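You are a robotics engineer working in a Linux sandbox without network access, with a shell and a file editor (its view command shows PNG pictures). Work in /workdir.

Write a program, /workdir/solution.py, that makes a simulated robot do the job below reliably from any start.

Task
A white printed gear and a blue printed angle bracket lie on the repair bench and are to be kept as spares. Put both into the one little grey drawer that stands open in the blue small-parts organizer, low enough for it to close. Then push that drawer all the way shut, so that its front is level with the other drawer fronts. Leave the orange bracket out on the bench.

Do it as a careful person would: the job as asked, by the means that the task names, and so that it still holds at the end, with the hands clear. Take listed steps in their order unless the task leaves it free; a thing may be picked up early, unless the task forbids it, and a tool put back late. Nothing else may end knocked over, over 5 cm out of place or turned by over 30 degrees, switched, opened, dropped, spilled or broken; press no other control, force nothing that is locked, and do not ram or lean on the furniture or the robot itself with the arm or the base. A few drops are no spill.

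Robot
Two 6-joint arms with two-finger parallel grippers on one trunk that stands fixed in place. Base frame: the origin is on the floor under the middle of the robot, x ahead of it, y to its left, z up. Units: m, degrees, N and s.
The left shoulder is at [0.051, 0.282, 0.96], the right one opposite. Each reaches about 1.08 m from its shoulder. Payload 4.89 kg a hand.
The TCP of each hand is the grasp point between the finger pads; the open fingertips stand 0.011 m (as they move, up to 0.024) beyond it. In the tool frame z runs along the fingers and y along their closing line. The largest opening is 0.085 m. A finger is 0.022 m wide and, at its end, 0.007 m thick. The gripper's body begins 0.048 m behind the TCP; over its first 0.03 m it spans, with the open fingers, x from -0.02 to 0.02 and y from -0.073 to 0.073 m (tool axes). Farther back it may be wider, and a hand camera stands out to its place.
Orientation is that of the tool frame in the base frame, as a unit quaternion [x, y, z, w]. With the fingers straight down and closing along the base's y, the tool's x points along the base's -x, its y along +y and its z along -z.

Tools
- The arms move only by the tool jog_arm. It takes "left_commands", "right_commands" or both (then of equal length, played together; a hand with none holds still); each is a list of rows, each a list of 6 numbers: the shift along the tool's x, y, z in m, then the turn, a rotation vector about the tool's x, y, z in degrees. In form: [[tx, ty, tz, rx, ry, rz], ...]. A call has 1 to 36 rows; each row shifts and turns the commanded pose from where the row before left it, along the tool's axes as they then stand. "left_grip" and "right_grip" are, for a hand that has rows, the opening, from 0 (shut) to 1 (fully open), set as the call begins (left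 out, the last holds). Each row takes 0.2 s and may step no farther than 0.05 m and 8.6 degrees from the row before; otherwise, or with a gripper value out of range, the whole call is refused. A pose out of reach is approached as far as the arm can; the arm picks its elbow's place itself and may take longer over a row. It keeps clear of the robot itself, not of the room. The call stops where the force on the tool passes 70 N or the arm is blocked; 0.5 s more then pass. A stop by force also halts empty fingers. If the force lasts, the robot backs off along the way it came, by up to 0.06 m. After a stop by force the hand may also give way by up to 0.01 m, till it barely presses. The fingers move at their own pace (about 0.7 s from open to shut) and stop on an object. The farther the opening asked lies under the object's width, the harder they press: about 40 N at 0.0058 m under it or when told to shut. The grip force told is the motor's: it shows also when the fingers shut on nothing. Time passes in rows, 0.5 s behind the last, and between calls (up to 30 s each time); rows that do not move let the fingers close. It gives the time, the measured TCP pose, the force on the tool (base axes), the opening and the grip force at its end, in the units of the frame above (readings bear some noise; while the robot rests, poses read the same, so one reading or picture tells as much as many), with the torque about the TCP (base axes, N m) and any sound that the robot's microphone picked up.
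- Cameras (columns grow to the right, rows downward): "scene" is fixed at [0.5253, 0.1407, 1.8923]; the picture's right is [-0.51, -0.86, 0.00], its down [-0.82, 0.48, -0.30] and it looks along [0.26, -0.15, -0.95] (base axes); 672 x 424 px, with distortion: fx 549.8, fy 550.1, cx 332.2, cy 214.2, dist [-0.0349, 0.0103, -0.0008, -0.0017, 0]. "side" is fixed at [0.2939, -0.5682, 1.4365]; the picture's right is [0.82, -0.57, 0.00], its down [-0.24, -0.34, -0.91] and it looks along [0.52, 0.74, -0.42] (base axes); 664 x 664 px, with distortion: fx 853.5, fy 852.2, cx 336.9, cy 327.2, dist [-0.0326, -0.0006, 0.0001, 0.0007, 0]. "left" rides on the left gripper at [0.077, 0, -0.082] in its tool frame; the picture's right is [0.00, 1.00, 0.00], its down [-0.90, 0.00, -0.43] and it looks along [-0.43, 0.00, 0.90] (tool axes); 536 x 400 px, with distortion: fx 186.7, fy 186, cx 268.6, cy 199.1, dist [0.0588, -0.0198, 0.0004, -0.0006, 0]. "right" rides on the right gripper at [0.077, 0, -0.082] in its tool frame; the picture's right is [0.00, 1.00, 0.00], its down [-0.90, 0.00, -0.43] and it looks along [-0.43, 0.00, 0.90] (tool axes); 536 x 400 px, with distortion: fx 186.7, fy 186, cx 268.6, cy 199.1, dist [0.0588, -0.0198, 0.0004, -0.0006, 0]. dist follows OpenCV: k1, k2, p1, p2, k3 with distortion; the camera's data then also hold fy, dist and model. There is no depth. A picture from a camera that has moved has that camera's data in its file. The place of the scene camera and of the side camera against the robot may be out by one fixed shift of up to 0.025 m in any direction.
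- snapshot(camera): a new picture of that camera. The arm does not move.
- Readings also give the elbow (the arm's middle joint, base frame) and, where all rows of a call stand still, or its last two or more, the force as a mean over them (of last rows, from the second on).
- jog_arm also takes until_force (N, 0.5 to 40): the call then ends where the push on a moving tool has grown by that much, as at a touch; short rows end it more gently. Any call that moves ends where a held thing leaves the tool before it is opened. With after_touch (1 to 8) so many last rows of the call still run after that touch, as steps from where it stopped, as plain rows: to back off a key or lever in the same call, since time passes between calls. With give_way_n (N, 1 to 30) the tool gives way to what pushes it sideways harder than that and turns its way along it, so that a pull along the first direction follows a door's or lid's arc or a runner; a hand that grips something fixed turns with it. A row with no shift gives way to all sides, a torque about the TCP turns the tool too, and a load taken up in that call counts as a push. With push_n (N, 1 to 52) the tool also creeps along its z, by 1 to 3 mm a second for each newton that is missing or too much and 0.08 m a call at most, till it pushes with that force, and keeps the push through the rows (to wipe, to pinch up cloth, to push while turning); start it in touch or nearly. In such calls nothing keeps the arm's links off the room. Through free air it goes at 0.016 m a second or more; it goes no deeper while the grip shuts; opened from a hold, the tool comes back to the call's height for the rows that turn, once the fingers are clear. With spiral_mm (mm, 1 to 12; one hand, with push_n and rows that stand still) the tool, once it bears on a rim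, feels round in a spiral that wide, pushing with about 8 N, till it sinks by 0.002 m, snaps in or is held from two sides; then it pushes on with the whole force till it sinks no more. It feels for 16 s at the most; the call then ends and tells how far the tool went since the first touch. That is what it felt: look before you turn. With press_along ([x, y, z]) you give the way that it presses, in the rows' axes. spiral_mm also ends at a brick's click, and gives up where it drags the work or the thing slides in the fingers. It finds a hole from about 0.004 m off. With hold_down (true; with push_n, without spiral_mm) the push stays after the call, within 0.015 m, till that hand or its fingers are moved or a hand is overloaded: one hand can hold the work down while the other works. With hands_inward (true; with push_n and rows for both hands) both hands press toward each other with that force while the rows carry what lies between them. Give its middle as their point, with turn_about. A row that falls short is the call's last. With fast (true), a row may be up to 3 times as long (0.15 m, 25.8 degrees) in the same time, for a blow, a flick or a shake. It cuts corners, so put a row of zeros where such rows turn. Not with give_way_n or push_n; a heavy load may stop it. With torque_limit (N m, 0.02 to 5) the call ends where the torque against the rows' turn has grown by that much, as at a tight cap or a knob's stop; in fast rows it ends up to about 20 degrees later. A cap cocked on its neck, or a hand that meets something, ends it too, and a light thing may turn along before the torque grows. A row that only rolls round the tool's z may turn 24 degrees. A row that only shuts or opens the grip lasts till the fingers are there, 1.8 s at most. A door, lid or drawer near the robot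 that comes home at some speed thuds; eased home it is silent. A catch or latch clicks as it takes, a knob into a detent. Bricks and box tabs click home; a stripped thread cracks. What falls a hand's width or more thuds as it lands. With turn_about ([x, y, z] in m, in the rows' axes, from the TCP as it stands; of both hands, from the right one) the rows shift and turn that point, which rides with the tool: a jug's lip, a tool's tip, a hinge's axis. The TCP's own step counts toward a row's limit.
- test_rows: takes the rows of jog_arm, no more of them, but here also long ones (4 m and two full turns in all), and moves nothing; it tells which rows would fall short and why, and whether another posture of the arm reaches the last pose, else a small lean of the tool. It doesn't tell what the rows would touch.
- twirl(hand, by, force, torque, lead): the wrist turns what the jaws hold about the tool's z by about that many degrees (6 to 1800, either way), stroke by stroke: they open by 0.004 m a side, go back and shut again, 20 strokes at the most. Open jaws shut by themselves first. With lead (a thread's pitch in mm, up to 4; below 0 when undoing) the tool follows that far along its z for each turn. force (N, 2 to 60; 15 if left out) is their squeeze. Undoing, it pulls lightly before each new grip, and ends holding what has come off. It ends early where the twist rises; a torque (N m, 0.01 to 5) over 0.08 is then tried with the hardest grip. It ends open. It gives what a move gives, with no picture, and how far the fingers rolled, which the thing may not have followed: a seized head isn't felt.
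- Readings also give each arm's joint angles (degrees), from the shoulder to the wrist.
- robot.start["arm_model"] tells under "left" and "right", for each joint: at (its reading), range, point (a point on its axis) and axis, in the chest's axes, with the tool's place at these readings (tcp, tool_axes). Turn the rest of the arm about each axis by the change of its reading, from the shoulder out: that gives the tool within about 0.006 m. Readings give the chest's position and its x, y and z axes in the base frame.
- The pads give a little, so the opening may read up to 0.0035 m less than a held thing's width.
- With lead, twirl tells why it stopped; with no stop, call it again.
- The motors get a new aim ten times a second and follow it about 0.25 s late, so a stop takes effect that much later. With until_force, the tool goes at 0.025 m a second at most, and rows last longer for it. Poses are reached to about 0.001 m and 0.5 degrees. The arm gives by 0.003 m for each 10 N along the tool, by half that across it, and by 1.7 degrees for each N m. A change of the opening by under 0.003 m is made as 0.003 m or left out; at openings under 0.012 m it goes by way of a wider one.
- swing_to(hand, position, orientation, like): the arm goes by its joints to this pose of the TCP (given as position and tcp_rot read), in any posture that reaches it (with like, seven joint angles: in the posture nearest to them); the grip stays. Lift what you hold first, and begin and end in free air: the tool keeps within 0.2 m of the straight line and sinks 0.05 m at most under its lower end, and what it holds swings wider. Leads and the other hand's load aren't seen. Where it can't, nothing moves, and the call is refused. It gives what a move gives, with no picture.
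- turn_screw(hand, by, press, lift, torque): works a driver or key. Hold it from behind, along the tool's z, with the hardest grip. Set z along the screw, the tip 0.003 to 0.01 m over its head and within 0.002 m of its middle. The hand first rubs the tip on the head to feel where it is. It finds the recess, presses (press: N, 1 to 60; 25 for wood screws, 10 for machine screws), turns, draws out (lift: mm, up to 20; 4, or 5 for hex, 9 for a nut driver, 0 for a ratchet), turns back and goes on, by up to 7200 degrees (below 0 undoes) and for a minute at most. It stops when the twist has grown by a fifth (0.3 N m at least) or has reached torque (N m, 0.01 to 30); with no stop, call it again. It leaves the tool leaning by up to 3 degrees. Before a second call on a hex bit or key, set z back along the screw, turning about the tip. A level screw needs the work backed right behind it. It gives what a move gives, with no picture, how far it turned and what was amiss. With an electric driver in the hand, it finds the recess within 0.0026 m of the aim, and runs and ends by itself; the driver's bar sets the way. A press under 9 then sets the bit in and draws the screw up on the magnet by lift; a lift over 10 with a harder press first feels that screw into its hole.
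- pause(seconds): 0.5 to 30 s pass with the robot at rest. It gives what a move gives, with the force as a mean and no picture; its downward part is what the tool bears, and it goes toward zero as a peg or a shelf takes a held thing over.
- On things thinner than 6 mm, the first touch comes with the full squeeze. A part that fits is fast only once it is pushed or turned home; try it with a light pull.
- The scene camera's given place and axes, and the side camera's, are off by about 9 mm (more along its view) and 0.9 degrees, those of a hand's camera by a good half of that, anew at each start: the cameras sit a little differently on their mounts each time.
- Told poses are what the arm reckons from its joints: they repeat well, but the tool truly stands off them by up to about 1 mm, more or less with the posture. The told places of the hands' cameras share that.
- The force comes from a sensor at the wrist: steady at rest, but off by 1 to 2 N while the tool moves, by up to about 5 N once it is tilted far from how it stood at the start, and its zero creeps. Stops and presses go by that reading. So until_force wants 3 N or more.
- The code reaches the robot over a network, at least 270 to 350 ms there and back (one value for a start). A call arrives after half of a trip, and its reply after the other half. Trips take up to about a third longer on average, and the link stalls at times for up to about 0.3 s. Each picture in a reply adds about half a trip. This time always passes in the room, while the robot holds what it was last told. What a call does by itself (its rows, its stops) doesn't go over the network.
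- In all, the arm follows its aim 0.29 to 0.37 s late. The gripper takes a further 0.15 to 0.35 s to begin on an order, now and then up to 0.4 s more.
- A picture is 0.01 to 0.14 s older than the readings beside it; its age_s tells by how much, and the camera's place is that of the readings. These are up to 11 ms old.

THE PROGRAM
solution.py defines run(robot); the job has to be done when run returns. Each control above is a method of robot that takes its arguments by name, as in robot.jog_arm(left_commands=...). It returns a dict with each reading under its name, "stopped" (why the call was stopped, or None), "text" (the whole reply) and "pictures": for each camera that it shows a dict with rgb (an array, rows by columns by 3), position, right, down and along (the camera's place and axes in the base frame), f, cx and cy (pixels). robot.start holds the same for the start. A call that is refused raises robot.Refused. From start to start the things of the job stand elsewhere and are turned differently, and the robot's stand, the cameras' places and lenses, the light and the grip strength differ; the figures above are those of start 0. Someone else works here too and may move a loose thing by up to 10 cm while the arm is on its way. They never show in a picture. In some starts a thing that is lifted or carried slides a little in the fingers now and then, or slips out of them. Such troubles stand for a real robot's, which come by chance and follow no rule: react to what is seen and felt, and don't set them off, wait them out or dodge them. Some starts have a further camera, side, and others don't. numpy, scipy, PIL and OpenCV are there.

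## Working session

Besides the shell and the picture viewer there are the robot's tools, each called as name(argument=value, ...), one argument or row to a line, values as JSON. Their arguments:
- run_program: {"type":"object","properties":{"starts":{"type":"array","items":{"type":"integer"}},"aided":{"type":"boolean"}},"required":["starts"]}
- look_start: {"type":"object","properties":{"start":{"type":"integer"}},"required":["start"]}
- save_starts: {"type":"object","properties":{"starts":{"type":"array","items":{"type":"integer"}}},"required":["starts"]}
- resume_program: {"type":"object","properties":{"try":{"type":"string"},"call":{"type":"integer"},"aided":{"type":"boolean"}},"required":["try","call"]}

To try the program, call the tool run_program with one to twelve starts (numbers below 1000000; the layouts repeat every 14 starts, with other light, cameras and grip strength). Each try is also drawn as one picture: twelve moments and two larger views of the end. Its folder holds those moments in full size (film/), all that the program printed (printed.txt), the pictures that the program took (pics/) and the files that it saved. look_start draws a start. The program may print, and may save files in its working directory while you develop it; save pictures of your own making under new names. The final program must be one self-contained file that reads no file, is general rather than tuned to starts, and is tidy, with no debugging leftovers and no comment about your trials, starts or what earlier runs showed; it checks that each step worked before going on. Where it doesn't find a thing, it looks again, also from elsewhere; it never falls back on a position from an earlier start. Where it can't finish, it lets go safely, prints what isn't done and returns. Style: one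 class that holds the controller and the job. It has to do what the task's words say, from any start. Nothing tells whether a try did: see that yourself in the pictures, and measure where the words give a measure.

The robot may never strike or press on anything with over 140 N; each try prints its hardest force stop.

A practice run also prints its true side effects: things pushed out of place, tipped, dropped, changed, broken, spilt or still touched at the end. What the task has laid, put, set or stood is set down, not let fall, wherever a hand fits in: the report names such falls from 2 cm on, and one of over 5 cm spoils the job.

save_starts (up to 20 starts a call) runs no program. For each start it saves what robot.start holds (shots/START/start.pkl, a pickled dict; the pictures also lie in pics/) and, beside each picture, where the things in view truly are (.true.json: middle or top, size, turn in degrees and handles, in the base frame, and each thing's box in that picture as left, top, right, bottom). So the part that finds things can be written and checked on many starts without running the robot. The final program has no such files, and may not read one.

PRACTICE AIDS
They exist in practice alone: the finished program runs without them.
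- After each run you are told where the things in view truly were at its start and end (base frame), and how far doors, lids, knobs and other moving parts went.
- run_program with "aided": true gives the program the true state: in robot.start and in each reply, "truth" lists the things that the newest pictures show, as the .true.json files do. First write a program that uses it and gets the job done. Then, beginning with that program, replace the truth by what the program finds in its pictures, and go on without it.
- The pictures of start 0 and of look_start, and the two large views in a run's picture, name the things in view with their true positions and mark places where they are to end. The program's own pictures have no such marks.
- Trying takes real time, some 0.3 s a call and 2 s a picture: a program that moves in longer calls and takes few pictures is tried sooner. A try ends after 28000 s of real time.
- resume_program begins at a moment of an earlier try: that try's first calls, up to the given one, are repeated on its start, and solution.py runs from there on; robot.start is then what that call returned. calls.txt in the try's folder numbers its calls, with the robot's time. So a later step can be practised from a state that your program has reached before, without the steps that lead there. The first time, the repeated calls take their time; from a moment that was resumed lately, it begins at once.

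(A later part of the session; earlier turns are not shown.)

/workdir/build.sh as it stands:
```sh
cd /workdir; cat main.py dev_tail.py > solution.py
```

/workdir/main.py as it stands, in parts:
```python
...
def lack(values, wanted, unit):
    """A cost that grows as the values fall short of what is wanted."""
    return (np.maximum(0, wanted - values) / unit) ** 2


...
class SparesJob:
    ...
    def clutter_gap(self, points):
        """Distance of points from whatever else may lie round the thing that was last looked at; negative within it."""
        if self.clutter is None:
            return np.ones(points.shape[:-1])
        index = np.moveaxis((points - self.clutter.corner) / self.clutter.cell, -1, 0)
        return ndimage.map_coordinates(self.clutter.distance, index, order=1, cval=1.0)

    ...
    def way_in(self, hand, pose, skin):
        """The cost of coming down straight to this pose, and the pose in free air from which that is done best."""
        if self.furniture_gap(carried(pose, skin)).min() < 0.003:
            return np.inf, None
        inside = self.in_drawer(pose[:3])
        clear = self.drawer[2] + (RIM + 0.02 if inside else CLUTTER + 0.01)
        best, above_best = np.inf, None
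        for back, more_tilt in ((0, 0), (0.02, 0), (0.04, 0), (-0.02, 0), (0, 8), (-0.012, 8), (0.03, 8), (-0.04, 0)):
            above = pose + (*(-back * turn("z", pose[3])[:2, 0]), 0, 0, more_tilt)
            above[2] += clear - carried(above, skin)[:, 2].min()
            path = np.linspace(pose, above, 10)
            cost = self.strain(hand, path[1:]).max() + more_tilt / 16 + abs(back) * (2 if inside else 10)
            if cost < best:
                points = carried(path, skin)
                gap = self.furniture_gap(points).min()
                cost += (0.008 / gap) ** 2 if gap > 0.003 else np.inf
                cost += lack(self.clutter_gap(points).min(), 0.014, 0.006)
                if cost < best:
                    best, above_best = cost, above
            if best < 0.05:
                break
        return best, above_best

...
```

```bash
cd /workdir && cut -c1-260 runs/006_start0/out.txt | grep -v "pic " | sed 's/attempt\///'
```

```text
   [3] r use/park/travel/move 8  [ 0.46   -0.4205  1.2303  0.      0.    ] w 0.0851 F [-0.3, 0.2, -0.5]  
   view off [ 0. -0.  0.] 0.1s
   [6] l find_drawer/look/travel/move 9  [ 0.8222  0.1952  1.1433 -5.2843  9.8747] w 0.0851 F [-0.1, -0.3, 0.1]  
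fit_drawer 1 True True share 0.88 [0.8987 0.1893 0.9    0.0715 0.1303] [-0.     -0.0007  0.0118  0.0091  0.0005  0.0004] err [-0.0013 -0.0067  0.      0.0715  0.0003] 0.2s
   view off [ 0. -0.  0.] 0.0s
   [10] l look_round_drawer/look/travel/move 7  [ 0.8786  0.1311  1.0594 41.5342 30.0332] w 0.0851 F [-1.0, -1.2, 0.1]  
   view off [ 0. -0.  0.] 0.1s
   [13] l look_round_drawer/look/travel/move 7  [ 0.8992  0.1788  1.05   -6.2974 20.0785] w 0.0851 F [-0.5, -1.3, 0.9]  
   view off [ 0. -0.  0.] 0.0s
   [16] l look_round_drawer/look/travel/move 5  [  0.8824   0.2526   1.0595 -38.0557  30.0234] w 0.0851 F [-0.2, -0.9, 1.7]  
fit_drawer 4 True True share 0.93 [0.8992 0.1946 0.9    0.3613 0.1305] [ 0.0053  0.      0.0112  0.0114  0.0009 -0.0024] err [-0.0008 -0.0014 -0.      0.3613  0.0005] 0.9s
blobs gear scene [[0.748, 0.113], [0.676, -0.319], [0.676, -0.628], [0.758, 0.339], [0.788, -0.061], [0.786, -0.209], [0.771, -0.261]]
   view off [ 0. -0.  0.] 0.1s
   [20] l look_over/look/travel/move 6  [  0.7267   0.1199   1.0913 -13.6674  -0.0273] w 0.0851 F [0.0, 0.1, -0.1]  
blobs gear left [[0.767, 0.097]]
   view off [ 0. -0.  0.] 0.1s
   [24] l inspect_bench/look/travel/move 11  [ 0.7818  0.0915  1.0244 65.0974  9.7669] w 0.0851 F [-0.5, -0.1, 0.0]  
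   view off [-0.024  0.006  0.   ] 0.1s
   [27] l inspect_bench/look/travel/move 4  [ 0.8099  0.1506  1.0095 81.6933 -9.9251] w 0.0851 F [0.6, -0.1, 0.5]  
   view off [ 0. -0.  0.] 0.1s
   [34] l inspect_bench/look/travel/move 24  [  0.7823   0.093    1.0259 -94.7931  10.2303] w 0.0851 F [0.5, 0.0, 0.4]  
FIT gear (0, array([0.7691, 0.096 , 0.9   ]), 0, 'D', array([-0.1308, -0.0978,  0.    ])) true [([0.77, 0.097, 0.909], 107.0, 0)] 0.7s
PLAN ('left', array([0.7677, 0.096 , 0.9342, 0.    , 5.    ]), 0.018, np.float64(0.46), '->', array([ 0.0888, -0.0192,  0.0489]), -20, np.float64(30.0), np.float64(26.59)) 15.6s
   [54] l stow/pick/travel/move 13  [ 0.7681  0.0965  1.0185 -0.3485  5.0441] w 0.0359 F [0.2, -0.6, 0.6]  
   [58] l stow/pick/ease/move 15 {'until_force': 5} [0.7681 0.0963 0.9477 0.1093 5.1582] w 0.0359 F [0.2, 0.1, 0.1]  
   [61] l stow/pick/ease/move 9 {'until_force': 3.5} [0.7679 0.0963 0.9342 0.1293 4.9298] w 0.0359 F [0.0, -0.6, 0.4]  
still_there False [[0.806, 0.17, 0.909]]
   [64] l stow/pick/move 6  [0.7676 0.0965 1.0185 0.1145 4.8148] w 0.0359 F [-0.6, -0.2, -0.4]  
   view off [ 0. -0.  0.] 0.1s
   [66] l look_over/look/travel/move 3  [  0.7473   0.1015   1.0911 -14.9319   0.    ] w 0.0851 F [0.4, -0.4, -0.8]  
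blobs gear left [[0.803, 0.169]]
   view off [ 0. -0.  0.] 0.1s
   [70] l inspect_bench/look/travel/move 12  [ 0.818   0.166   1.025  71.4281 10.1709] w 0.0851 F [-0.5, -0.3, 0.2]  
   view off [-0.025  0.004  0.   ] 0.1s
   [73] l inspect_bench/look/travel/move 4  [ 0.8405  0.2262  1.009  87.0577 -9.989 ] w 0.0851 F [0.9, -0.7, 0.6]  
   view off [ 0. -0.  0.] 0.1s
   [80] l inspect_bench/look/travel/move 24  [  0.8191   0.1666   1.0258 -88.9586  10.2993] w 0.0851 F [0.7, 0.2, -0.1]  
FIT gear (0, array([0.8059, 0.1688, 0.9   ]), 0, 'D', array([-0.0935, -0.0251,  0.    ])) true [([0.806, 0.17, 0.909], 109.0, 0)] 0.6s
PLAN ('left', array([  0.8046,   0.1692,   0.9342, -15.    ,   5.    ]), 0.018, np.float64(0.48), '->', array([0.0743, 0.    , 0.0482]), 0, np.float64(25.0), np.float64(6.1)) 16.2s
   [101] l stow/pick/travel/move 10  [  0.8042   0.1691   1.0181 -14.8302   4.9602] w 0.0363 F [0.0, -1.0, -0.1]  
   [105] l stow/pick/ease/move 14 {'until_force': 5} [  0.8048   0.1688   0.9476 -14.8302   4.9602] w 0.0363 F [-0.5, -0.5, 0.7]  
   [108] l stow/pick/ease/move 9 {'until_force': 3.5} [  0.8044   0.1692   0.9344 -14.8302   4.9602] w 0.0363 F [-0.1, -0.3, 0.6]  
still_there True [[0.806, 0.17, 0.909]]
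   [110] l stow/pick/grip 1  [  0.8044   0.1693   0.9345 -15.4126   4.9615] w 0.0181 F [0.0, -0.4, 0.4]  
   [112] l stow/carry/move 6  [  0.804    0.1695   1.0181 -14.8309   4.8468] w 0.0181 F [-0.2, -0.2, -0.7]  
   [115] l stow/carry/travel/move 5  [ 0.9332  0.1951  1.0256  0.3356 25.0698] w 0.0181 F [-0.5, -1.3, 0.3]  
   [119] l stow/carry/ease/move 16 {'until_force': 5} [ 0.9679  0.1954  0.957   0.3356 25.0698] w 0.0181 F [-0.3, -1.4, 0.7]  
   [122] l stow/carry/ease/move 10 {'until_force': 3.5} [ 0.9725  0.1952  0.9483  0.3356 25.0698] w 0.0181 F [-0.7, -1.6, 0.4] STOP stopped in row 10 (left hand): the force on the tool changed by as much as was asked; the  
   [124] l stow/carry/release/grip 1  [ 0.9725  0.1952  0.9484  0.3356 25.0698] w 0.0278 F [-0.7, -1.4, 0.9]  
   [126] l stow/carry/release/move 6  [ 0.9335  0.1947  1.0253  0.3356 25.0698] w 0.0278 F [0.1, -1.3, 0.2]  
   view off [ 0.   -0.    0.03] 0.1s
   [132] l inspect_drawer/look/travel/move 24  [   0.901     0.116     1.01   -133.3749  -29.96  ] w 0.0851 F [-1.1, -1.4, 0.0]  
   view off [ 0.025 -0.002  0.   ] 0.1s
   [135] l inspect_drawer/look/travel/move 4  [   0.9005    0.1594    1.0075 -149.5897  -10.0565] w 0.0851 F [-0.5, -1.1, 0.3]  
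   view off [ 0.025 -0.002  0.03 ] 0.1s
   [137] l inspect_drawer/look/travel/move 3  [   0.9008    0.2074    1.0268 -133.5328  -10.1422] w 0.0851 F [-0.1, -0.9, -0.6]  
fit_drawer 3 False False share 0.88 [0.8995 0.1946 0.9    0.3613 0.1303] [ 0.0053  0.      0.0112  0.0114  0.0009 -0.0024] err [-0.0005 -0.0014 -0.      0.3613  0.0007] 0.2s
FIT gear (0, array([0.9832, 0.195 , 0.908 ]), 0, 'D', array([ 0.0837, -0.0001,  0.008 ])) true [([0.985, 0.195, 0.917], 126.0, 0)] 0.8s
blobs bracket scene [[0.74, -0.141], [0.849, -0.386], [0.846, -0.573]]
   view off [-0.021  0.013  0.   ] 0.1s
   [143] l look_over/look/travel/move 14  [  0.7107  -0.1228   1.1062 -30.8669   9.7754] w 0.0851 F [0.3, -0.1, 0.1]  
blobs bracket left [[0.761, -0.167]]
   view off [-0.     0.047  0.   ] 0.1s
   [148] l inspect_bench/look/travel/move 15  [ 0.7262 -0.1199  1.0108 80.5937 -0.0874] w 0.0851 F [-0.2, -0.3, 0.2]  
   view off [-0.021  0.013  0.   ] 0.1s
   [151] l inspect_bench/look/travel/move 5  [   0.7666   -0.1274    1.0089 -247.8037  -10.0515] w 0.0851 F [0.0, -0.6, 0.1]  
   view off [ 0.   -0.    0.03] 0.1s
   [153] l inspect_bench/look/travel/move 5  [  0.8117  -0.0629   1.0126  80.8277 -30.1081] w 0.0851 F [0.7, -0.8, 1.1]  
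FIT bracket (0, array([ 0.7635, -0.1662,  0.9013]), -176, 'D', array([-0.1383, -0.3599,  0.0014])) true [([0.761, -0.164, 0.92], -175.0, 3), ([0.7, -0.1, 0.918], 180.0, 0)] 0.3s
PLAN ('left', array([  0.7359,  -0.1693,   0.9433, -85.9532,  15.    ]), 0.008, np.float64(0.38), '->', array([ 0.0318, -0.0099,  0.0537]), 0, np.float64(15.0), np.float64(4.11)) 2.0s
   [164] l stow/pick/travel/move 29  [  0.7361  -0.1695   1.0209 -86.1384  15.1298] w 0.0263 F [0.1, -0.3, 0.1]  
   [167] l stow/pick/ease/move 13 {'until_force': 5} [  0.7365  -0.1688   0.9572 -85.9519  14.8635] w 0.0263 F [0.7, -0.5, 0.9]  
   [171] l stow/pick/ease/move 10 {'until_force': 3.5} [  0.7353  -0.1695   0.9429 -85.9779  15.1292] w 0.0263 F [0.7, -0.4, 1.3]  
still_there True [[0.761, -0.165, 0.919], [0.7, -0.1, 0.918]]
   [173] l stow/pick/grip 1  [  0.7359  -0.1694   0.9441 -85.9245  15.0639] w 0.0081 F [0.9, -0.2, 2.9]  
   [176] l stow/carry/move 6  [  0.7352  -0.1702   1.0189 -85.9826  14.7752] w 0.0081 F [0.3, -0.7, 0.0]  
   [180] l stow/carry/travel/move 14  [ 0.9312  0.1861  1.0306  0.4546 15.0603] w 0.0081 F [-0.3, -0.9, 0.3]  
   [184] l stow/carry/ease/move 14 {'until_force': 5} [ 0.9318  0.1848  0.9644  0.3408 15.174 ] w 0.0081 F [-0.3, -1.2, 0.3]  
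   [187] l stow/carry/ease/move 10 {'until_force': 3.5} [ 0.9318  0.1839  0.9513  0.3409 15.0604] w 0.0081 F [0.2, -0.8, 2.3]  
   [189] l stow/carry/release/grip 1  [ 0.9315  0.1841  0.9506  0.356  15.0607] w 0.0181 F [-0.7, -0.7, 1.9]  
   [191] l stow/carry/release/move 6  [ 0.9319  0.1846  1.0302  0.3409 15.0604] w 0.0178 F [0.0, -1.4, -0.4]  
   view off [-0.025  0.002  0.   ] 0.1s
   [195] l inspect_drawer/look/travel/move 13  [   0.8936    0.2147    1.0093 -269.1094   -0.1607] w 0.0851 F [0.4, -0.4, 0.0]  
   view off [ 0. -0.  0.] 0.1s
   [197] l inspect_drawer/look/travel/move 3  [   0.9113    0.2542    1.0072 -253.1781   -9.7753] w 0.0851 F [0.0, -0.7, -0.3]  
   view off [ 0.   -0.    0.03] 0.1s
   [200] l inspect_drawer/look/travel/move 2  [   0.9055    0.2978    1.0166 -253.3573  -19.9716] w 0.0851 F [0.5, -1.0, 0.8]  
fit_drawer 3 False False share 0.83 [0.9002 0.1946 0.9    0.3613 0.1296] [ 0.0053  0.      0.0112  0.0114  0.0009 -0.0024] err [ 0.0002 -0.0014 -0.      0.3613  0.    ] 0.2s
FIT bracket (0, array([0.9279, 0.2139, 0.908 ]), -89, 'D', array([0.0279, 0.0192, 0.008 ])) true [([0.929, 0.214, 0.926], -90.0, 0)] 0.2s
   [205] l shut_drawer/push_drawer/travel/move 16  [ 0.8339  0.1939  1.0208  0.5025 30.1588] w 0.0 F [-0.2, -1.2, 0.3]  
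   [209] l shut_drawer/push_drawer/ease/move 15 {'until_force': 5} [ 0.835   0.1936  0.9475  0.6424 30.1296] w 0.0 F [-0.7, -1.6, 1.2]  
   [212] l shut_drawer/push_drawer/ease/move 9 {'until_force': 3.5} [ 0.8345  0.1946  0.9353  0.022  29.9076] w 0.0 F [-0.5, -1.8, 1.1]  
   [219] l shut_drawer/push_drawer/move 26 {'until_force': 15} [ 0.9629  0.1954  0.9337  0.6423 29.9083] w 0.0 F [-2.0, -1.6, -0.1]  
   [222] l shut_drawer/push_drawer/move 9 {'until_force': 12} [ 0.9794  0.1941  0.9352  0.2213 30.0177] w 0.0 F [-1.0, -1.4, 0.2]  
   [225] l shut_drawer/push_drawer/move 21 {'until_force': 7} [ 0.9847  0.1942  0.9344  0.2213 30.0177] w 0.0 F [-1.2, -1.4, 0.6] STOP stopped in row 14 (left hand): the force on the tool changed by as much as was asked; the  
   [227] l shut_drawer/push_drawer/move 3  [ 0.9445  0.1952  0.9353  0.2212 30.1284] w 0.0 F [-0.5, -1.7, 0.9]  
   [229] l shut_drawer/push_drawer/move 5  [ 0.915   0.1949  1.0197  0.6423 29.9083] w 0.0 F [-0.6, -1.5, 0.8]  
   view off [-0.025  0.002  0.   ] 0.1s
   [231] l shut_drawer/look/travel/move 2  [ 0.9712  0.1561  1.0593 10.5148 29.647 ] w 0.0851 F [-1.5, -0.9, 0.9]  
   view off [-0.025  0.002  0.   ] 0.1s
   [233] l shut_drawer/look/travel/move 3  [ 0.9651  0.2479  1.0402 -5.6704 20.4047] w 0.0851 F [-0.7, -1.4, 1.1]  
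fit_drawer 2 False False share 0.90 [1.0292 0.1954 0.9    0.3613 0.0006] [ 0.0053  0.      0.0112  0.0114  0.0009 -0.0024] err [-0.0008 -0.0006 -0.      0.3613  0.0006] 0.2s
   [238] l let_go/park/travel/move 15  [ 0.4609  0.4202  1.2311 -0.1146  0.0005] w 0.0851 F [-0.3, -0.3, -0.5]  
```

View /workdir/runs/006_start0/film.png

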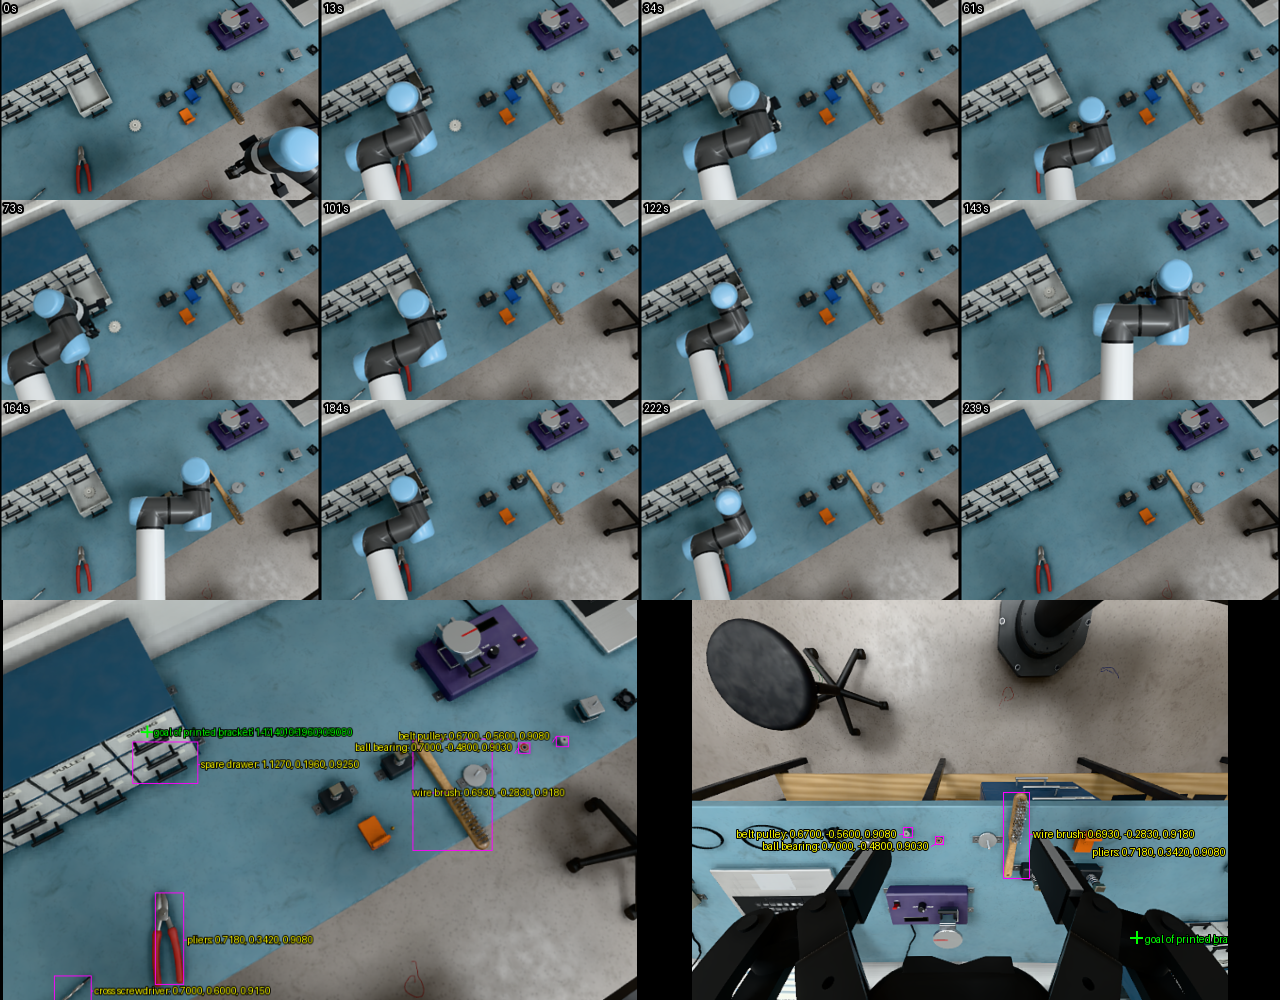

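```bash
cd /workdir && cat > key.sh <<'EOF'
for d in "$@"; do echo "=== $d"; grep -E "^(fit_drawer|FIT|PLAN|still_there False|NO VIEW|Trace|blobs)|STOP|sound|heard|Error" $d/out.txt | sed -E 's/np.float64//g; s/array//g; s/ +/ /g; s/stopped in row ([0-9]+) \([a-z]+ hand\): /r\1 /; s/the force on the tool changed by as much as was asked.*/FORCE/' | cut -c1-${W:-200}; done
EOF
python - <<'EOF'
import re
s=open('/workdir/main.py').read()
s=s.replace("""                cost += lack(self.clutter_gap(points).min(), 0.014, 0.006)
""","""                cost += 0 if inside else lack(self.clutter_gap(points).min(), 0.014, 0.006)
""")
open('/workdir/main.py','w').write(s)
EOF
bash build.sh; bash key.sh runs/006_start2
```

```text
=== runs/006_start2
fit_drawer 1 True True share 0.90 [ 0.9037 -0.0538 0.9 -0.4008 0.1295] [-0. -0.001 0.0111 -0.001 -0.0031 -0.0031] err [ 0.0037 0.0002 0. -0.4008 -0.0005] 0.3s
fit_drawer 4 True True share 0.90 [ 0.8992 -0.0551 0.9 0.1981 0.1304] [-0.0019 -0.0032 0.007 0.0012 0.0002 -0.0094] err [-0.0008 -0.0011 -0. 0.1981 0.0004] 0.9s
blobs gear scene [[0.735, -0.096], [0.786, 0.102], [0.819, -0.303]]
blobs gear right [[0.72, -0.112]]
FIT gear (0, ([ 0.7208, -0.1124, 0.9 ]), 0, 'D', ([-0.1786, -0.0567, 0. ])) true [([0.722, -0.112, 0.909], 156.0, 0)] 0.7s
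PLAN ('right', ([ 0.7182, -0.1131, 0.9349, 15. , 10. ]), 0.018, (0.73), '->', ([ 0.0808, -0. , 0.0484]), 0, (30.0), (1.81)) 2.5s
still_there False [[0.671, -0.117, 0.909]]
blobs gear right [[0.67, -0.117]]
FIT gear (0, ([ 0.6705, -0.1175, 0.9 ]), 0, 'D', ([-0.2289, -0.0616, 0. ])) true [([0.671, -0.117, 0.909], 159.0, 0)] 0.7s
PLAN ('right', ([ 0.6678, -0.1182, 0.9349, 15. , 10. ]), 0.018, (0.73), '->', ([ 0.0808, -0. , 0.0484]), 0, (30.0), (1.81)) 2.6s
 [99] r stow/carry/ease/move 10 {'until_force': 3.5} [ 0.9789 -0.0547 0.9475 0.251 29.9073] w 0.0177 F [-0.7, -1.2, -1.1] STOP r11 FORCE
fit_drawer 3 False False share 0.97 [ 0.8991 -0.0551 0.9 0.1981 0.1305] [-0.0019 -0.0032 0.007 0.0012 0.0002 -0.0094] err [-0.0009 -0.0011 -0. 0.1981 0.0007] 0.2s
FIT gear (0, ([ 0.9882, -0.0549, 0.908 ]), 0, 'D', ([ 0.0891, -0.0001, 0.008 ])) true [([0.989, -0.055, 0.917], 142.0, 0)] 0.8s
blobs bracket scene [[0.641, -0.313]]
blobs bracket right [[0.63, -0.327]]
FIT bracket (0, ([ 0.6268, -0.3293, 0.9 ]), 41, 'D', ([-0.2733, -0.2732, 0. ])) true [([0.627, -0.329, 0.918], 41.0, 0), ([0.7, -0.435, 0.918], 180.0, 0)] 0.3s
PLAN ('right', ([ 0.6466, -0.3125, 0.9448, -48.6627, 20. ]), 0.008, (0.28), '->', ([0.0345, 0.01 , 0.0528]), 0, (20.0), (2.08)) 2.0s
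 [162] r stow/carry/ease/move 10 {'until_force': 3.5} [ 0.9335 -0.0447 0.9531 0.2255 20.5071] w 0.008 F [-0.2, -1.0, 0.3] STOP r11 FORCE
fit_drawer 3 False False share 0.50 [ 0.8991 -0.0551 0.9 0.1981 0.1305] [-0.0019 -0.0032 0.007 0.0012 0.0002 -0.0094] err [-0.0009 -0.0011 -0. 0.1981 0.0007] 0.2s
FIT bracket (0, ([ 0.9316, -0.0712, 0.908 ]), 91, 'D', ([ 0.0324, -0.0161, 0.008 ])) true [([0.933, -0.07, 0.926], 90.0, 0), ([0.7, -0.435, 0.918], 180.0, 0)] 0.3s
 [203] r attempt/shut_drawer/push_drawer/move 20 {'until_force': 7} [ 0.984 -0.055 0.9326 0.4376 34.5504] w 0.0 F [-0.8, -0.8, -2.2] STOP r14 FORCE
fit_drawer 2 False False share 0.90 [ 1.0289 -0.0547 0.9 0.1981 0.0006] [-0.0019 -0.0032 0.007 0.0012 0.0002 -0.0094] err [-0.0011 -0.0007 -0. 0.1981 0.0006] 0.2s
```

run_program(
  starts=[1,3,4,5,6,7],
  aided=true,
)

```text
start 1: the program ran to its end; ended at 217 s after 85 calls; force stops 0; side effects: none; picture: runs/007_start1/film.png
truly, at the start (base frame, m): printed gear middle [-0.014, 0.67, 0.909], turned 66.0 degrees; spare compartment top [0.004, 0.984, 0.908], turned 0.0 degrees; printed bracket middle [0.276, 0.68, 0.918], turned -151.0 degrees; spare drawer middle [0.004, 0.997, 0.925], slid to 0.13 (shut 0.0, open 0.16); wire brush middle [0.483, 0.693, 0.918], turned -92.0 degrees; worn brass nozzle middle [0.42, 0.8, 0.974], turned 0.0 degrees; new brass nozzle middle [0.34, 0.69, 0.904], turned -90.0 degrees; ball bearing middle [0.68, 0.7, 0.903], turned -90.0 degrees; belt pulley middle [0.76, 0.67, 0.908], turned -90.0 degrees; printed bracket middle [0.189, 0.7, 0.918], turned -90.0 degrees
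truly, at the end (base frame, m): printed gear middle [0.006, 1.122, 0.917], turned 19.0 degrees; printed bracket middle [0.02, 1.064, 0.926], turned 178.0 degrees; spare drawer middle [0.004, 1.127, 0.925], slid to -0.0 (shut 0.0, open 0.16); wire brush middle [0.483, 0.693, 0.918], turned -92.0 degrees
truly, parts that move: spare drawer slides from 0 (shut) to 160 (open) mm: 130 at the start, -0 to 130 on the way, -0 at the end; spring drawer slides from 0 (shut) to 160 (open) mm: 0 at the start, 0 to 0 on the way, 0 at the end; desiccant drawer slides from 0 (shut) to 160 (open) mm: 0 at the start, 0 to 0 on the way, 0 at the end; pulley drawer slides from 0 (shut) to 160 (open) mm: 0 at the start, 0 to 0 on the way, 0 at the end; board drawer slides from 0 (shut) to 160 (open) mm: 0 at the start, 0 to 0 on the way, 0 at the end; saver drawer slides from 0 (shut) to 160 (open) mm: 0 at the start, 0 to 0 on the way, 0 at the end; bearing drawer slides from 0 (shut) to 160 (open) mm: 0 at the start, 0 to 0 on the way, 0 at the end; thumbwheel drawer slides from 0 (shut) to 160 (open) mm: 0 at the start, 0 to 0 on the way, 0 at the end
Done: the gear and the bracket are in the drawer, and it is shut.

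start 3: the program ran to its end; ended at 193 s after 72 calls; force stops 0; side effects: none; picture: runs/007_start3/film.png
truly, at the start (base frame, m): printed gear middle [0.701, -0.198, 0.909], turned -38.0 degrees; spare compartment top [1.034, -0.054, 0.908], turned -90.0 degrees; printed bracket middle [0.803, -0.193, 0.918], turned -121.0 degrees; spare drawer middle [1.047, -0.054, 0.925], slid to 0.13 (shut 0.0, open 0.16); pliers middle [0.768, 0.093, 0.908], turned -20.0 degrees; printed bracket middle [0.75, -0.434, 0.918], turned -180.0 degrees
truly, at the end (base frame, m): printed gear middle [1.169, -0.046, 0.917], turned -41.0 degrees; spare compartment top [1.164, -0.054, 0.908], turned -90.0 degrees; printed bracket middle [1.113, -0.046, 0.926], turned -90.0 degrees; spare drawer middle [1.177, -0.054, 0.925], slid to -0.0 (shut 0.0, open 0.16); wire brush middle [0.743, -0.533, 0.918], turned 178.0 degrees; printed bracket middle [0.75, -0.434, 0.918], turned -180.0 degrees; cross screwdriver middle [0.75, 0.35, 0.915], turned -75.0 degrees
truly, parts that move: spare drawer slides from 0 (shut) to 160 (open) mm: 130 at the start, -0 to 130 on the way, -0 at the end; spring drawer slides from 0 (shut) to 160 (open) mm: 0 at the start, 0 to 0 on the way, 0 at the end; desiccant drawer slides from 0 (shut) to 160 (open) mm: 0 at the start, 0 to 0 on the way, 0 at the end; pulley drawer slides from 0 (shut) to 160 (open) mm: 0 at the start, 0 to 0 on the way, 0 at the end; board drawer slides from 0 (shut) to 160 (open) mm: 0 at the start, 0 to 0 on the way, 0 at the end; saver drawer slides from 0 (shut) to 160 (open) mm: 0 at the start, 0 to 0 on the way, 0 at the end; bearing drawer slides from 0 (shut) to 160 (open) mm: 0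 at the start, 0 to 0 on the way, 0 at the end; thumbwheel drawer slides from 0 (shut) to 160 (open) mm: 0 at the start, 0 to 0 on the way, 0 at the end
Done: the gear and the bracket are in the drawer, and it is shut.

start 4: the program ran to its end; ended at 177 s after 72 calls; force stops 0; side effects: none; picture: runs/007_start4/film.png
truly, at the start (base frame, m): printed gear middle [0.603, 0.037, 0.909], turned 14.0 degrees; spare compartment top [0.934, 0.146, 0.908], turned -90.0 degrees; printed bracket middle [0.698, 0.0, 0.918], turned 69.0 degrees; spare drawer middle [0.947, 0.146, 0.925], slid to 0.13 (shut 0.0, open 0.16); printed bracket middle [0.62, -0.1, 0.918], turned 180.0 degrees; pliers middle [0.668, 0.292, 0.908], turned -20.0 degrees; wire brush middle [0.643, -0.333, 0.918], turned 178.0 degrees; cross screwdriver middle [0.65, 0.55, 0.915], turned -75.0 degrees
truly, at the end (base frame, m): printed gear middle [1.07, 0.145, 0.917], turned 44.0 degrees; printed bracket middle [1.013, 0.129, 0.926], turned 90.0 degrees; spare drawer middle [1.077, 0.146, 0.925], slid to -0.0 (shut 0.0, open 0.16); wire brush middle [0.643, -0.333, 0.918], turned 178.0 degrees; ball bearing middle [0.65, -0.53, 0.903], turned 180.0 degrees; cross screwdriver middle [0.65, 0.55, 0.915], turned -75.0 degrees; pliers middle [0.668, 0.292, 0.908], turned -20.0 degrees; belt pulley middle [0.62, -0.61, 0.908], turned 180.0 degrees
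truly, parts that move: spare drawer slides from 0 (shut) to 160 (open) mm: 130 at the start, -0 to 130 on the way, -0 at the end; spring drawer slides from 0 (shut) to 160 (open) mm: 0 at the start, 0 to 0 on the way, 0 at the end; desiccant drawer slides from 0 (shut) to 160 (open) mm: 0 at the start, 0 to 0 on the way, 0 at the end; pulley drawer slides from 0 (shut) to 160 (open) mm: 0 at the start, 0 to 0 on the way, 0 at the end; board drawer slides from 0 (shut) to 160 (open) mm: 0 at the start, 0 to 0 on the way, 0 at the end; saver drawer slides from 0 (shut) to 160 (open) mm: 0 at the start, 0 to 0 on the way, 0 at the end; bearing drawer slides from 0 (shut) to 160 (open) mm: 0 at the start, 0 to 0 on the way, 0 at the end; thumbwheel drawer slides from 0 (shut) to 160 (open) mm: 0 at the start, 0 to 0 on the way, 0 at the end
Done: the gear and the bracket are in the drawer, and it is shut.

start 5: the program ran to its end; ended at 217 s after 85 calls; force stops 0; side effects: none; picture: runs/007_start5/film.png
truly, at the start (base frame, m): printed gear middle [0.729, -0.127, 0.909], turned 66.0 degrees; spare compartment top [0.934, -0.054, 0.908], turned -90.0 degrees; printed bracket middle [0.644, -0.144, 0.918], turned -119.0 degrees; spare drawer middle [0.947, -0.054, 0.925], slid to 0.13 (shut 0.0, open 0.16); printed bracket middle [0.698, -0.3, 0.918], turned 180.0 degrees; wire brush middle [0.643, -0.533, 0.918], turned 178.0 degrees; pliers middle [0.668, 0.092, 0.908], turned -20.0 degrees; cross screwdriver middle [0.65, 0.35, 0.915], turned -75.0 degrees
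truly, at the end (base frame, m): printed gear middle [1.072, -0.053, 0.917], turned 47.0 degrees; spare compartment top [1.064, -0.054, 0.908], turned -90.0 degrees; printed bracket middle [1.015, -0.036, 0.926], turned -90.0 degrees; spare drawer middle [1.077, -0.054, 0.925], slid to -0.0 (shut 0.0, open 0.16); wire brush middle [0.643, -0.533, 0.918], turned 178.0 degrees; cross screwdriver middle [0.65, 0.35, 0.915], turned -75.0 degrees; hex key set middle [0.65, 0.6, 0.914], turned -90.0 degrees; printed bracket middle [0.698, -0.3, 0.918], turned 180.0 degrees
truly, parts that move: spare drawer slides from 0 (shut) to 160 (open) mm: 130 at the start, -0 to 130 on the way, -0 at the end; spring drawer slides from 0 (shut) to 160 (open) mm: 0 at the start, 0 to 0 on the way, 0 at the end; pulley drawer slides from 0 (shut) to 160 (open) mm: 0 at the start, 0 to 0 on the way, 0 at the end; desiccant drawer slides from 0 (shut) to 160 (open) mm: 0 at the start, 0 to 0 on the way, 0 at the end; board drawer slides from 0 (shut) to 160 (open) mm: 0 at the start, 0 to 0 on the way, 0 at the end; saver drawer slides from 0 (shut) to 160 (open) mm: 0 at the start, 0 to 0 on the way, 0 at the end; bearing drawer slides from 0 (shut) to 160 (open) mm: 0 at the start, 0 to 0 on the way, 0 at the end; hot end drawer slides from 0 (shut) to 370 (open) mm: 0 at the start, 0 to 0 on the way, 0 at the end
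Done: the gear and the bracket are in the drawer, and it is shut.

start 6: the program ran to its end; ended at 193 s after 72 calls; force stops 0; side effects: none; picture: runs/007_start6/film.png
truly, at the start (base frame, m): printed gear middle [0.833, 0.243, 0.909], turned 92.0 degrees; spare compartment top [1.084, 0.296, 0.908], turned -90.0 degrees; printed bracket middle [0.8, -0.149, 0.918], turned 173.0 degrees; spare drawer middle [1.097, 0.296, 0.925], slid to 0.13 (shut 0.0, open 0.16)
truly, at the end (base frame, m): printed gear middle [1.218, 0.295, 0.917], turned 91.0 degrees; printed bracket middle [1.165, 0.309, 0.926], turned -90.0 degrees; spare drawer middle [1.227, 0.296, 0.925], slid to -0.0 (shut 0.0, open 0.16); belt pulley middle [0.77, -0.46, 0.908], turned 180.0 degrees
truly, parts that move: spare drawer slides from 0 (shut) to 160 (open) mm: 130 at the start, -0 to 130 on the way, -0 at the end; spring drawer slides from 0 (shut) to 160 (open) mm: 0 at the start, 0 to 0 on the way, 0 at the end; pulley drawer slides from 0 (shut) to 160 (open) mm: 0 at the start, 0 to 0 on the way, 0 at the end; desiccant drawer slides from 0 (shut) to 160 (open) mm: 0 at the start, 0 to 0 on the way, 0 at the end; board drawer slides from 0 (shut) to 160 (open) mm: 0 at the start, 0 to 0 on the way, 0 at the end; saver drawer slides from 0 (shut) to 160 (open) mm: 0 at the start, 0 to 0 on the way, 0 at the end; bearing drawer slides from 0 (shut) to 160 (open) mm: 0 at the start, 0 to 0 on the way, 0 at the end; thumbwheel drawer slides from 0 (shut) to 160 (open) mm: 0 at the start, 0 to 0 on the way, 0 at the end
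Done: the gear and the bracket are in the drawer, and it is shut.

start 7: the program ran to its end; ended at 223 s after 85 calls; force stops 0; side effects: none; picture: runs/007_start7/film.png
truly, at the start (base frame, m): printed gear middle [0.765, 0.002, 0.909], turned 166.0 degrees; spare compartment top [1.034, -0.054, 0.908], turned -90.0 degrees; printed bracket middle [0.677, -0.371, 0.918], turned -157.0 degrees; spare drawer middle [1.047, -0.054, 0.925], slid to 0.13 (shut 0.0, open 0.16); printed bracket middle [0.678, -0.3, 0.918], turned 180.0 degrees
truly, at the end (base frame, m): printed gear middle [1.166, -0.047, 0.917], turned 162.0 degrees; spare compartment top [1.164, -0.054, 0.908], turned -90.0 degrees; printed bracket middle [1.108, -0.047, 0.926], turned -91.0 degrees; spare drawer middle [1.177, -0.054, 0.925], slid to -0.0 (shut 0.0, open 0.16); printed bracket middle [0.678, -0.3, 0.918], turned 180.0 degrees; wire brush middle [0.743, -0.533, 0.918], turned 178.0 degrees; cross screwdriver middle [0.75, 0.35, 0.915], turned -75.0 degrees
truly, parts that move: spare drawer slides from 0 (shut) to 160 (open) mm: 130 at the start, -0 to 130 on the way, -0 at the end; spring drawer slides from 0 (shut) to 160 (open) mm: 0 at the start, 0 to 0 on the way, 0 at the end; pulley drawer slides from 0 (shut) to 160 (open) mm: 0 at the start, 0 to 0 on the way, 0 at the end; desiccant drawer slides from 0 (shut) to 160 (open) mm: 0 at the start, 0 to 0 on the way, 0 at the end; board drawer slides from 0 (shut) to 160 (open) mm: 0 at the start, 0 to 0 on the way, 0 at the end; saver drawer slides from 0 (shut) to 160 (open) mm: 0 at the start, 0 to 0 on the way, 0 at the end; bearing drawer slides from 0 (shut) to 160 (open) mm: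 0 at the start, 0 to 0 on the way, 0 at the end; thumbwheel drawer slides from 0 (shut) to 160 (open) mm: 0 at the start, 0 to 0 on the way, 0 at the end
Done: the gear and the bracket are in the drawer, and it is shut.
```

```bash
cd /workdir; grep -hE "^(fit_drawer|FIT|PLAN|NO VIEW)" runs/007_start*/out.txt | sed -E 's/np.float64//g; s/array//g; s/ +/ /g' | sed -E 's/(share [0-9.]+) .* err/\1 err/' | cut -c1-170
```

```text
fit_drawer 1 True True share 0.87 err [-0.001 -0.0026 -0. 0.2548 -0.0001] 0.3s
fit_drawer 4 True True share 0.91 err [ 0.0012 -0.0003 0. 0.1398 0.0005] 0.9s
FIT gear (0, ([-0.0132, 0.6692, 0.9 ]), 0, 'D', ([-0.2305, 0.0189, 0. ])) true [([-0.014, 0.67, 0.909], 66.0, 0)] 0.7s
PLAN ('left', ([ -0.0132, 0.6692, 0.9334, 135. , 0. ]), 0.018, (0.9), '->', ([ 0.0816, -0. , 0.0487]), 0, (25.0), (2.24)) 4.6s
fit_drawer 3 False False share 0.84 err [ 0.0012 -0.0002 0. 0.1398 0.0006] 0.2s
FIT gear (0, ([0.007 , 0.9907, 0.908 ]), 0, 'D', ([ 0.0909, -0.0021, 0.008 ])) true [([0.006, 0.992, 0.917], 19.0, 0)] 0.8s
FIT bracket (0, ([0.2766, 0.6795, 0.9 ]), -151, 'D', ([-0.2209, -0.2708, 0. ])) true [([0.276, 0.68, 0.918], -151.0, 0), ([0.189, 0.7, 0.918], -90.0, 0)] 0.3s
PLAN ('left', ([ 0.2522, 0.6699, 0.944 , -241.3862, 10. ]), 0.008, (0.19), '->', ([0.0372, 0.01 , 0.052 ]), 0, (10.0), (0.87)) 1.9s
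FIT bracket (0, ([0.2682, 0.7322, 0.9 ]), -147, 'D', ([-0.1683, -0.2626, 0. ])) true [([0.268, 0.732, 0.918], -147.0, 0), ([0.189, 0.7, 0.918], -90.0, 0)] 0.3s
PLAN ('left', ([ 0.2494, 0.7134, 0.9448, -236.9629, 20. ]), 0.008, (1.47), '->', ([0.0309, 0.01 , 0.0548]), 0, (15.0), (1.44)) 2.0s
fit_drawer 3 False False share 0.88 err [ 0.0012 -0.0003 0. 0.1398 0.0007] 0.2s
FIT bracket (0, ([0.0217, 0.9327, 0.908 ]), 179, 'D', ([ 0.033 , -0.0166, 0.008 ])) true [([0.02, 0.935, 0.926], 178.0, 0)] 0.3s
fit_drawer 2 False False share 0.85 err [ 0.0009 -0.0004 0. 0.1398 0.0007] 0.2s
fit_drawer 1 True True share 0.87 err [ 0.0035 -0.0036 -0. -0.531 -0.0012] 0.3s
fit_drawer 4 True True share 0.93 err [-0.0002 -0.0005 0.0001 0.1157 0. ] 0.9s
FIT gear (0, ([ 0.7008, -0.1987, 0.9001]), 0, 'D', ([-0.2493, -0.1437, 0. ])) true [([0.701, -0.198, 0.909], -38.0, 0)] 0.7s
PLAN ('right', ([ 0.6968, -0.1998, 0.9355, 15. , 15. ]), 0.018, (1.92), '->', ([0.0732, 0.005 , 0.0488]), 10, (40.0), (3.3)) 3.4s
fit_drawer 3 False False share 0.80 err [-0.0005 -0.0005 0.0001 0.1157 0.0004] 0.3s
FIT gear (0, ([ 1.0388, -0.0473, 0.9081]), 0, 'D', ([0.0893, 0.007 , 0.008 ])) true [([1.04, -0.046, 0.917], -41.0, 0)] 0.8s
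FIT bracket (0, ([ 0.8027, -0.1935, 0.9001]), -121, 'D', ([-0.1471, -0.1387, 0. ])) true [([0.803, -0.193, 0.918], -121.0, 0), ([0.75, -0.434, 0.918], -180.0, 0)] 0.3s
PLAN ('right', ([ 0.7875, -0.2147, 0.9448, -31.0971, 30. ]), 0.008, (0.64), '->', ([ 0.032 , -0.018 , 0.0588]), 0, (30.0), (4.03)) 2.4s
fit_drawer 3 False False share 0.83 err [-0.0006 -0.0005 0.0001 0.1157 0.0005] 0.3s
FIT bracket (0, ([ 0.9807, -0.0473, 0.9081]), -90, 'D', ([0.0313, 0.0071, 0.008 ])) true [([0.984, -0.046, 0.926], -90.0, 0)] 0.3s
fit_drawer 2 False False share 0.92 err [-0.0007 -0.0002 0.0001 0.1157 0.0006] 0.2s
fit_drawer 1 True True share 0.91 err [ 0.01 -0.001 -0. -0.3468 0. ] 0.3s
fit_drawer 4 True True share 0.92 err [ 0.0006 0.0001 -0. -0.015 0.0006] 0.9s
FIT gear (0, ([0.6038, 0.0372, 0.9 ]), 0, 'D', ([-0.2468, -0.1089, 0. ])) true [([0.603, 0.037, 0.909], 14.0, 0)] 0.7s
PLAN ('left', ([ 0.6026, 0.0379, 0.9342, -30. , 5. ]), 0.018, (0.45), '->', ([ 0.0823, -0. , 0.0482]), 0, (25.0), (1.69)) 3.9s
fit_drawer 3 False False share 0.77 err [ 0.0005 0.0001 -0. -0.015 0.0009] 0.2s
FIT gear (0, ([0.9406, 0.1451, 0.908 ]), 0, 'D', ([ 0.0901, -0.001 , 0.008 ])) true [([0.941, 0.145, 0.917], 44.0, 0)] 0.8s
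FIT bracket (0, ([0.699 , 0.0005, 0.9 ]), 68, 'D', ([-0.1514, -0.1456, 0. ])) true [([0.698, 0.0, 0.918], 69.0, 0), ([0.62, -0.1, 0.918], 180.0, 0)] 0.3s
PLAN ('left', ([ 0.7103, 0.024 , 0.9445, -21.5478, 15. ]), 0.008, (0.1), '->', ([0.0359, 0.01 , 0.0525]), 0, (15.0), (0.9)) 2.0s
fit_drawer 3 False False share 0.75 err [ 0.0001 0.0001 -0. -0.015 0.0013] 0.3s
FIT bracket (0, ([0.8813, 0.1295, 0.908 ]), 91, 'D', ([ 0.0313, -0.0166, 0.008 ])) true [([0.883, 0.129, 0.926], 90.0, 0)] 0.3s
fit_drawer 2 False False share 0.94 err [ 0.0007 0. -0. -0.015 0.0005] 0.2s
fit_drawer 1 True True share 0.93 err [-0.0057 -0.0009 0. -0.0165 0.0002] 0.3s
fit_drawer 4 True True share 0.94 err [-0.0004 0.0012 0. 0.2109 0.0003] 1.0s
FIT gear (0, ([ 0.7279, -0.1256, 0.9 ]), 0, 'D', ([-0.1219, -0.0724, 0. ])) true [([0.729, -0.127, 0.909], 66.0, 0)] 0.7s
PLAN ('right', ([ 0.7266, -0.126 , 0.9343, 15. , 5. ]), 0.018, (0.45), '->', ([ 0.0823, -0. , 0.0482]), 0, (25.0), (1.69)) 3.3s
FIT gear (0, ([ 0.776, -0.204, 0.9 ]), 0, 'D', ([-0.0741, -0.1509, 0. ])) true [([0.776, -0.205, 0.909], 65.0, 0)] 0.7s
PLAN ('right', ([ 0.7747, -0.2043, 0.9343, 15. , 5. ]), 0.018, (0.46), '->', ([ 0.0823, -0. , 0.0482]), 0, (25.0), (1.69)) 3.0s
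fit_drawer 3 False False share 0.80 err [-0.0002 0.0012 0. 0.2109 0.0004] 0.2s
FIT gear (0, ([ 0.9416, -0.0525, 0.908 ]), 0, 'D', ([ 0.0918, -0.0001, 0.008 ])) true [([0.943, -0.053, 0.917], 47.0, 0)] 0.7s
FIT bracket (0, ([ 0.6435, -0.1429, 0.9 ]), -119, 'D', ([-0.2067, -0.0893, 0. ])) true [([0.644, -0.144, 0.918], -119.0, 0), ([0.698, -0.3, 0.918], 180.0, 0)] 0.3s
PLAN ('right', ([ 0.6325, -0.1665, 0.9445, -29.0058, 15. ]), 0.008, (0.16), '->', ([ 0.0359, -0.01 , 0.0525]), 0, (15.0), (0.87)) 2.0s
fit_drawer 3 False False share 0.80 err [-0.0008 0.0012 0. 0.2109 0.001 ] 0.2s
FIT bracket (0, ([ 0.8845, -0.0344, 0.908 ]), -89, 'D', ([0.0354, 0.0182, 0.008 ])) true [([0.886, -0.036, 0.926], -90.0, 0)] 0.3s
fit_drawer 2 False False share 0.85 err [ 0. 0.0017 0. 0.2109 -0.0001] 0.2s
fit_drawer 1 True True share 0.90 err [ 0.0004 0.0005 -0. -0.6248 -0.0006] 0.3s
fit_drawer 4 True True share 0.93 err [ 0.001 -0.0012 -0. 0.0939 0.0002] 0.9s
FIT gear (0, ([0.8334, 0.2422, 0.9 ]), 0, 'D', ([-0.1677, -0.0523, 0. ])) true [([0.833, 0.243, 0.909], 92.0, 0)] 0.7s
PLAN ('left', ([ 0.8306, 0.2422, 0.9349, 0. , 10. ]), 0.018, (1.05), '->', ([0.0761, 0. , 0.0493]), 0, (40.0), (3.09)) 2.8s
fit_drawer 3 False False share 0.86 err [ 0.0005 -0.0012 -0. 0.0939 0.0003] 0.3s
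FIT gear (0, ([1.09 , 0.294, 0.908]), 0, 'D', ([ 0.0885, -0.001 , 0.008 ])) true [([1.089, 0.295, 0.917], 91.0, 0)] 0.9s
FIT bracket (0, ([ 0.8012, -0.1503, 0.9 ]), 172, 'D', ([-0.201 , -0.4448, 0. ])) true [([0.8, -0.149, 0.918], 173.0, 0), ([0.8, -0.099, 0.918], 180.0, 0)] 0.3s
PLAN ('left', ([ 0.7764, -0.1401, 0.9449, 262.1724, 25. ]), 0.008, (2.54), '->', ([ 0.0272, -0.01 , 0.0589]), 0, (25.0), (5.32)) 2.8s
fit_drawer 3 False False share 0.82 err [ 0.0005 -0.0012 -0. 0.0939 0.0003] 0.2s
FIT bracket (0, ([1.0347, 0.3089, 0.908 ]), -91, 'D', ([0.0332, 0.014 , 0.008 ])) true [([1.035, 0.309, 0.926], -90.0, 0)] 0.3s
fit_drawer 2 False False share 0.91 err [ 0.0007 -0.0009 -0. 0.0939 0.0005] 0.2s
fit_drawer 1 True True share 0.89 err [ 0.004 -0.0046 -0. -0.862 -0.0004] 0.3s
fit_drawer 4 True True share 0.91 err [-0.0003 -0.0005 -0. 0.146 -0. ] 1.0s
FIT gear (0, ([0.7643, 0.0021, 0.9 ]), 0, 'D', ([-0.1852, 0.0571, 0. ])) true [([0.765, 0.002, 0.909], 166.0, 0)] 0.7s
PLAN ('right', ([ 0.7604, 0.0011, 0.9354, 15. , 15. ]), 0.018, (1.92), '->', ([0.0732, 0.005 , 0.0488]), 10, (40.0), (3.27)) 3.1s
FIT gear (0, ([0.6947, 0.0076, 0.9 ]), 0, 'D', ([-0.2549, 0.0628, 0. ])) true [([0.695, 0.007, 0.909], 166.0, 0)] 0.7s
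PLAN ('right', ([ 0.6907, 0.0066, 0.9354, 15. , 15. ]), 0.018, (1.92), '->', ([0.0732, 0.005 , 0.0488]), 10, (40.0), (3.27)) 3.6s
fit_drawer 3 False False share 0.72 err [-0.0016 -0.0005 -0. 0.146 0.0009] 0.3s
FIT gear (0, ([ 1.0357, -0.0464, 0.908 ]), 0, 'D', ([0.0863, 0.008 , 0.008 ])) true [([1.037, -0.047, 0.917], 162.0, 0)] 0.8s
FIT bracket (0, ([ 0.6766, -0.3708, 0.9 ]), -157, 'D', ([-0.2736, -0.3155, 0. ])) true [([0.677, -0.371, 0.918], -157.0, 0), ([0.678, -0.3, 0.918], 180.0, 0)] 0.3s
PLAN ('right', ([ 0.6525, -0.3804, 0.9449, -66.5383, 25. ]), 0.008, (0.74), '->', ([ 0.0292, -0.018 , 0.0529]), 0, (25.0), (6.0)) 2.8s
fit_drawer 3 False False share 0.78 err [-0.0016 -0.0005 -0. 0.146 0.0009] 0.2s
FIT bracket (0, ([ 0.9766, -0.0476, 0.908 ]), -91, 'D', ([0.0273, 0.0068, 0.008 ])) true [([0.979, -0.047, 0.926], -91.0, 0), ([0.678, -0.3, 0.918], 180.0, 0)] 0.3s
fit_drawer 2 False False share 0.89 err [-0.001 -0.0002 -0. 0.146 0.0008] 0.2s
```

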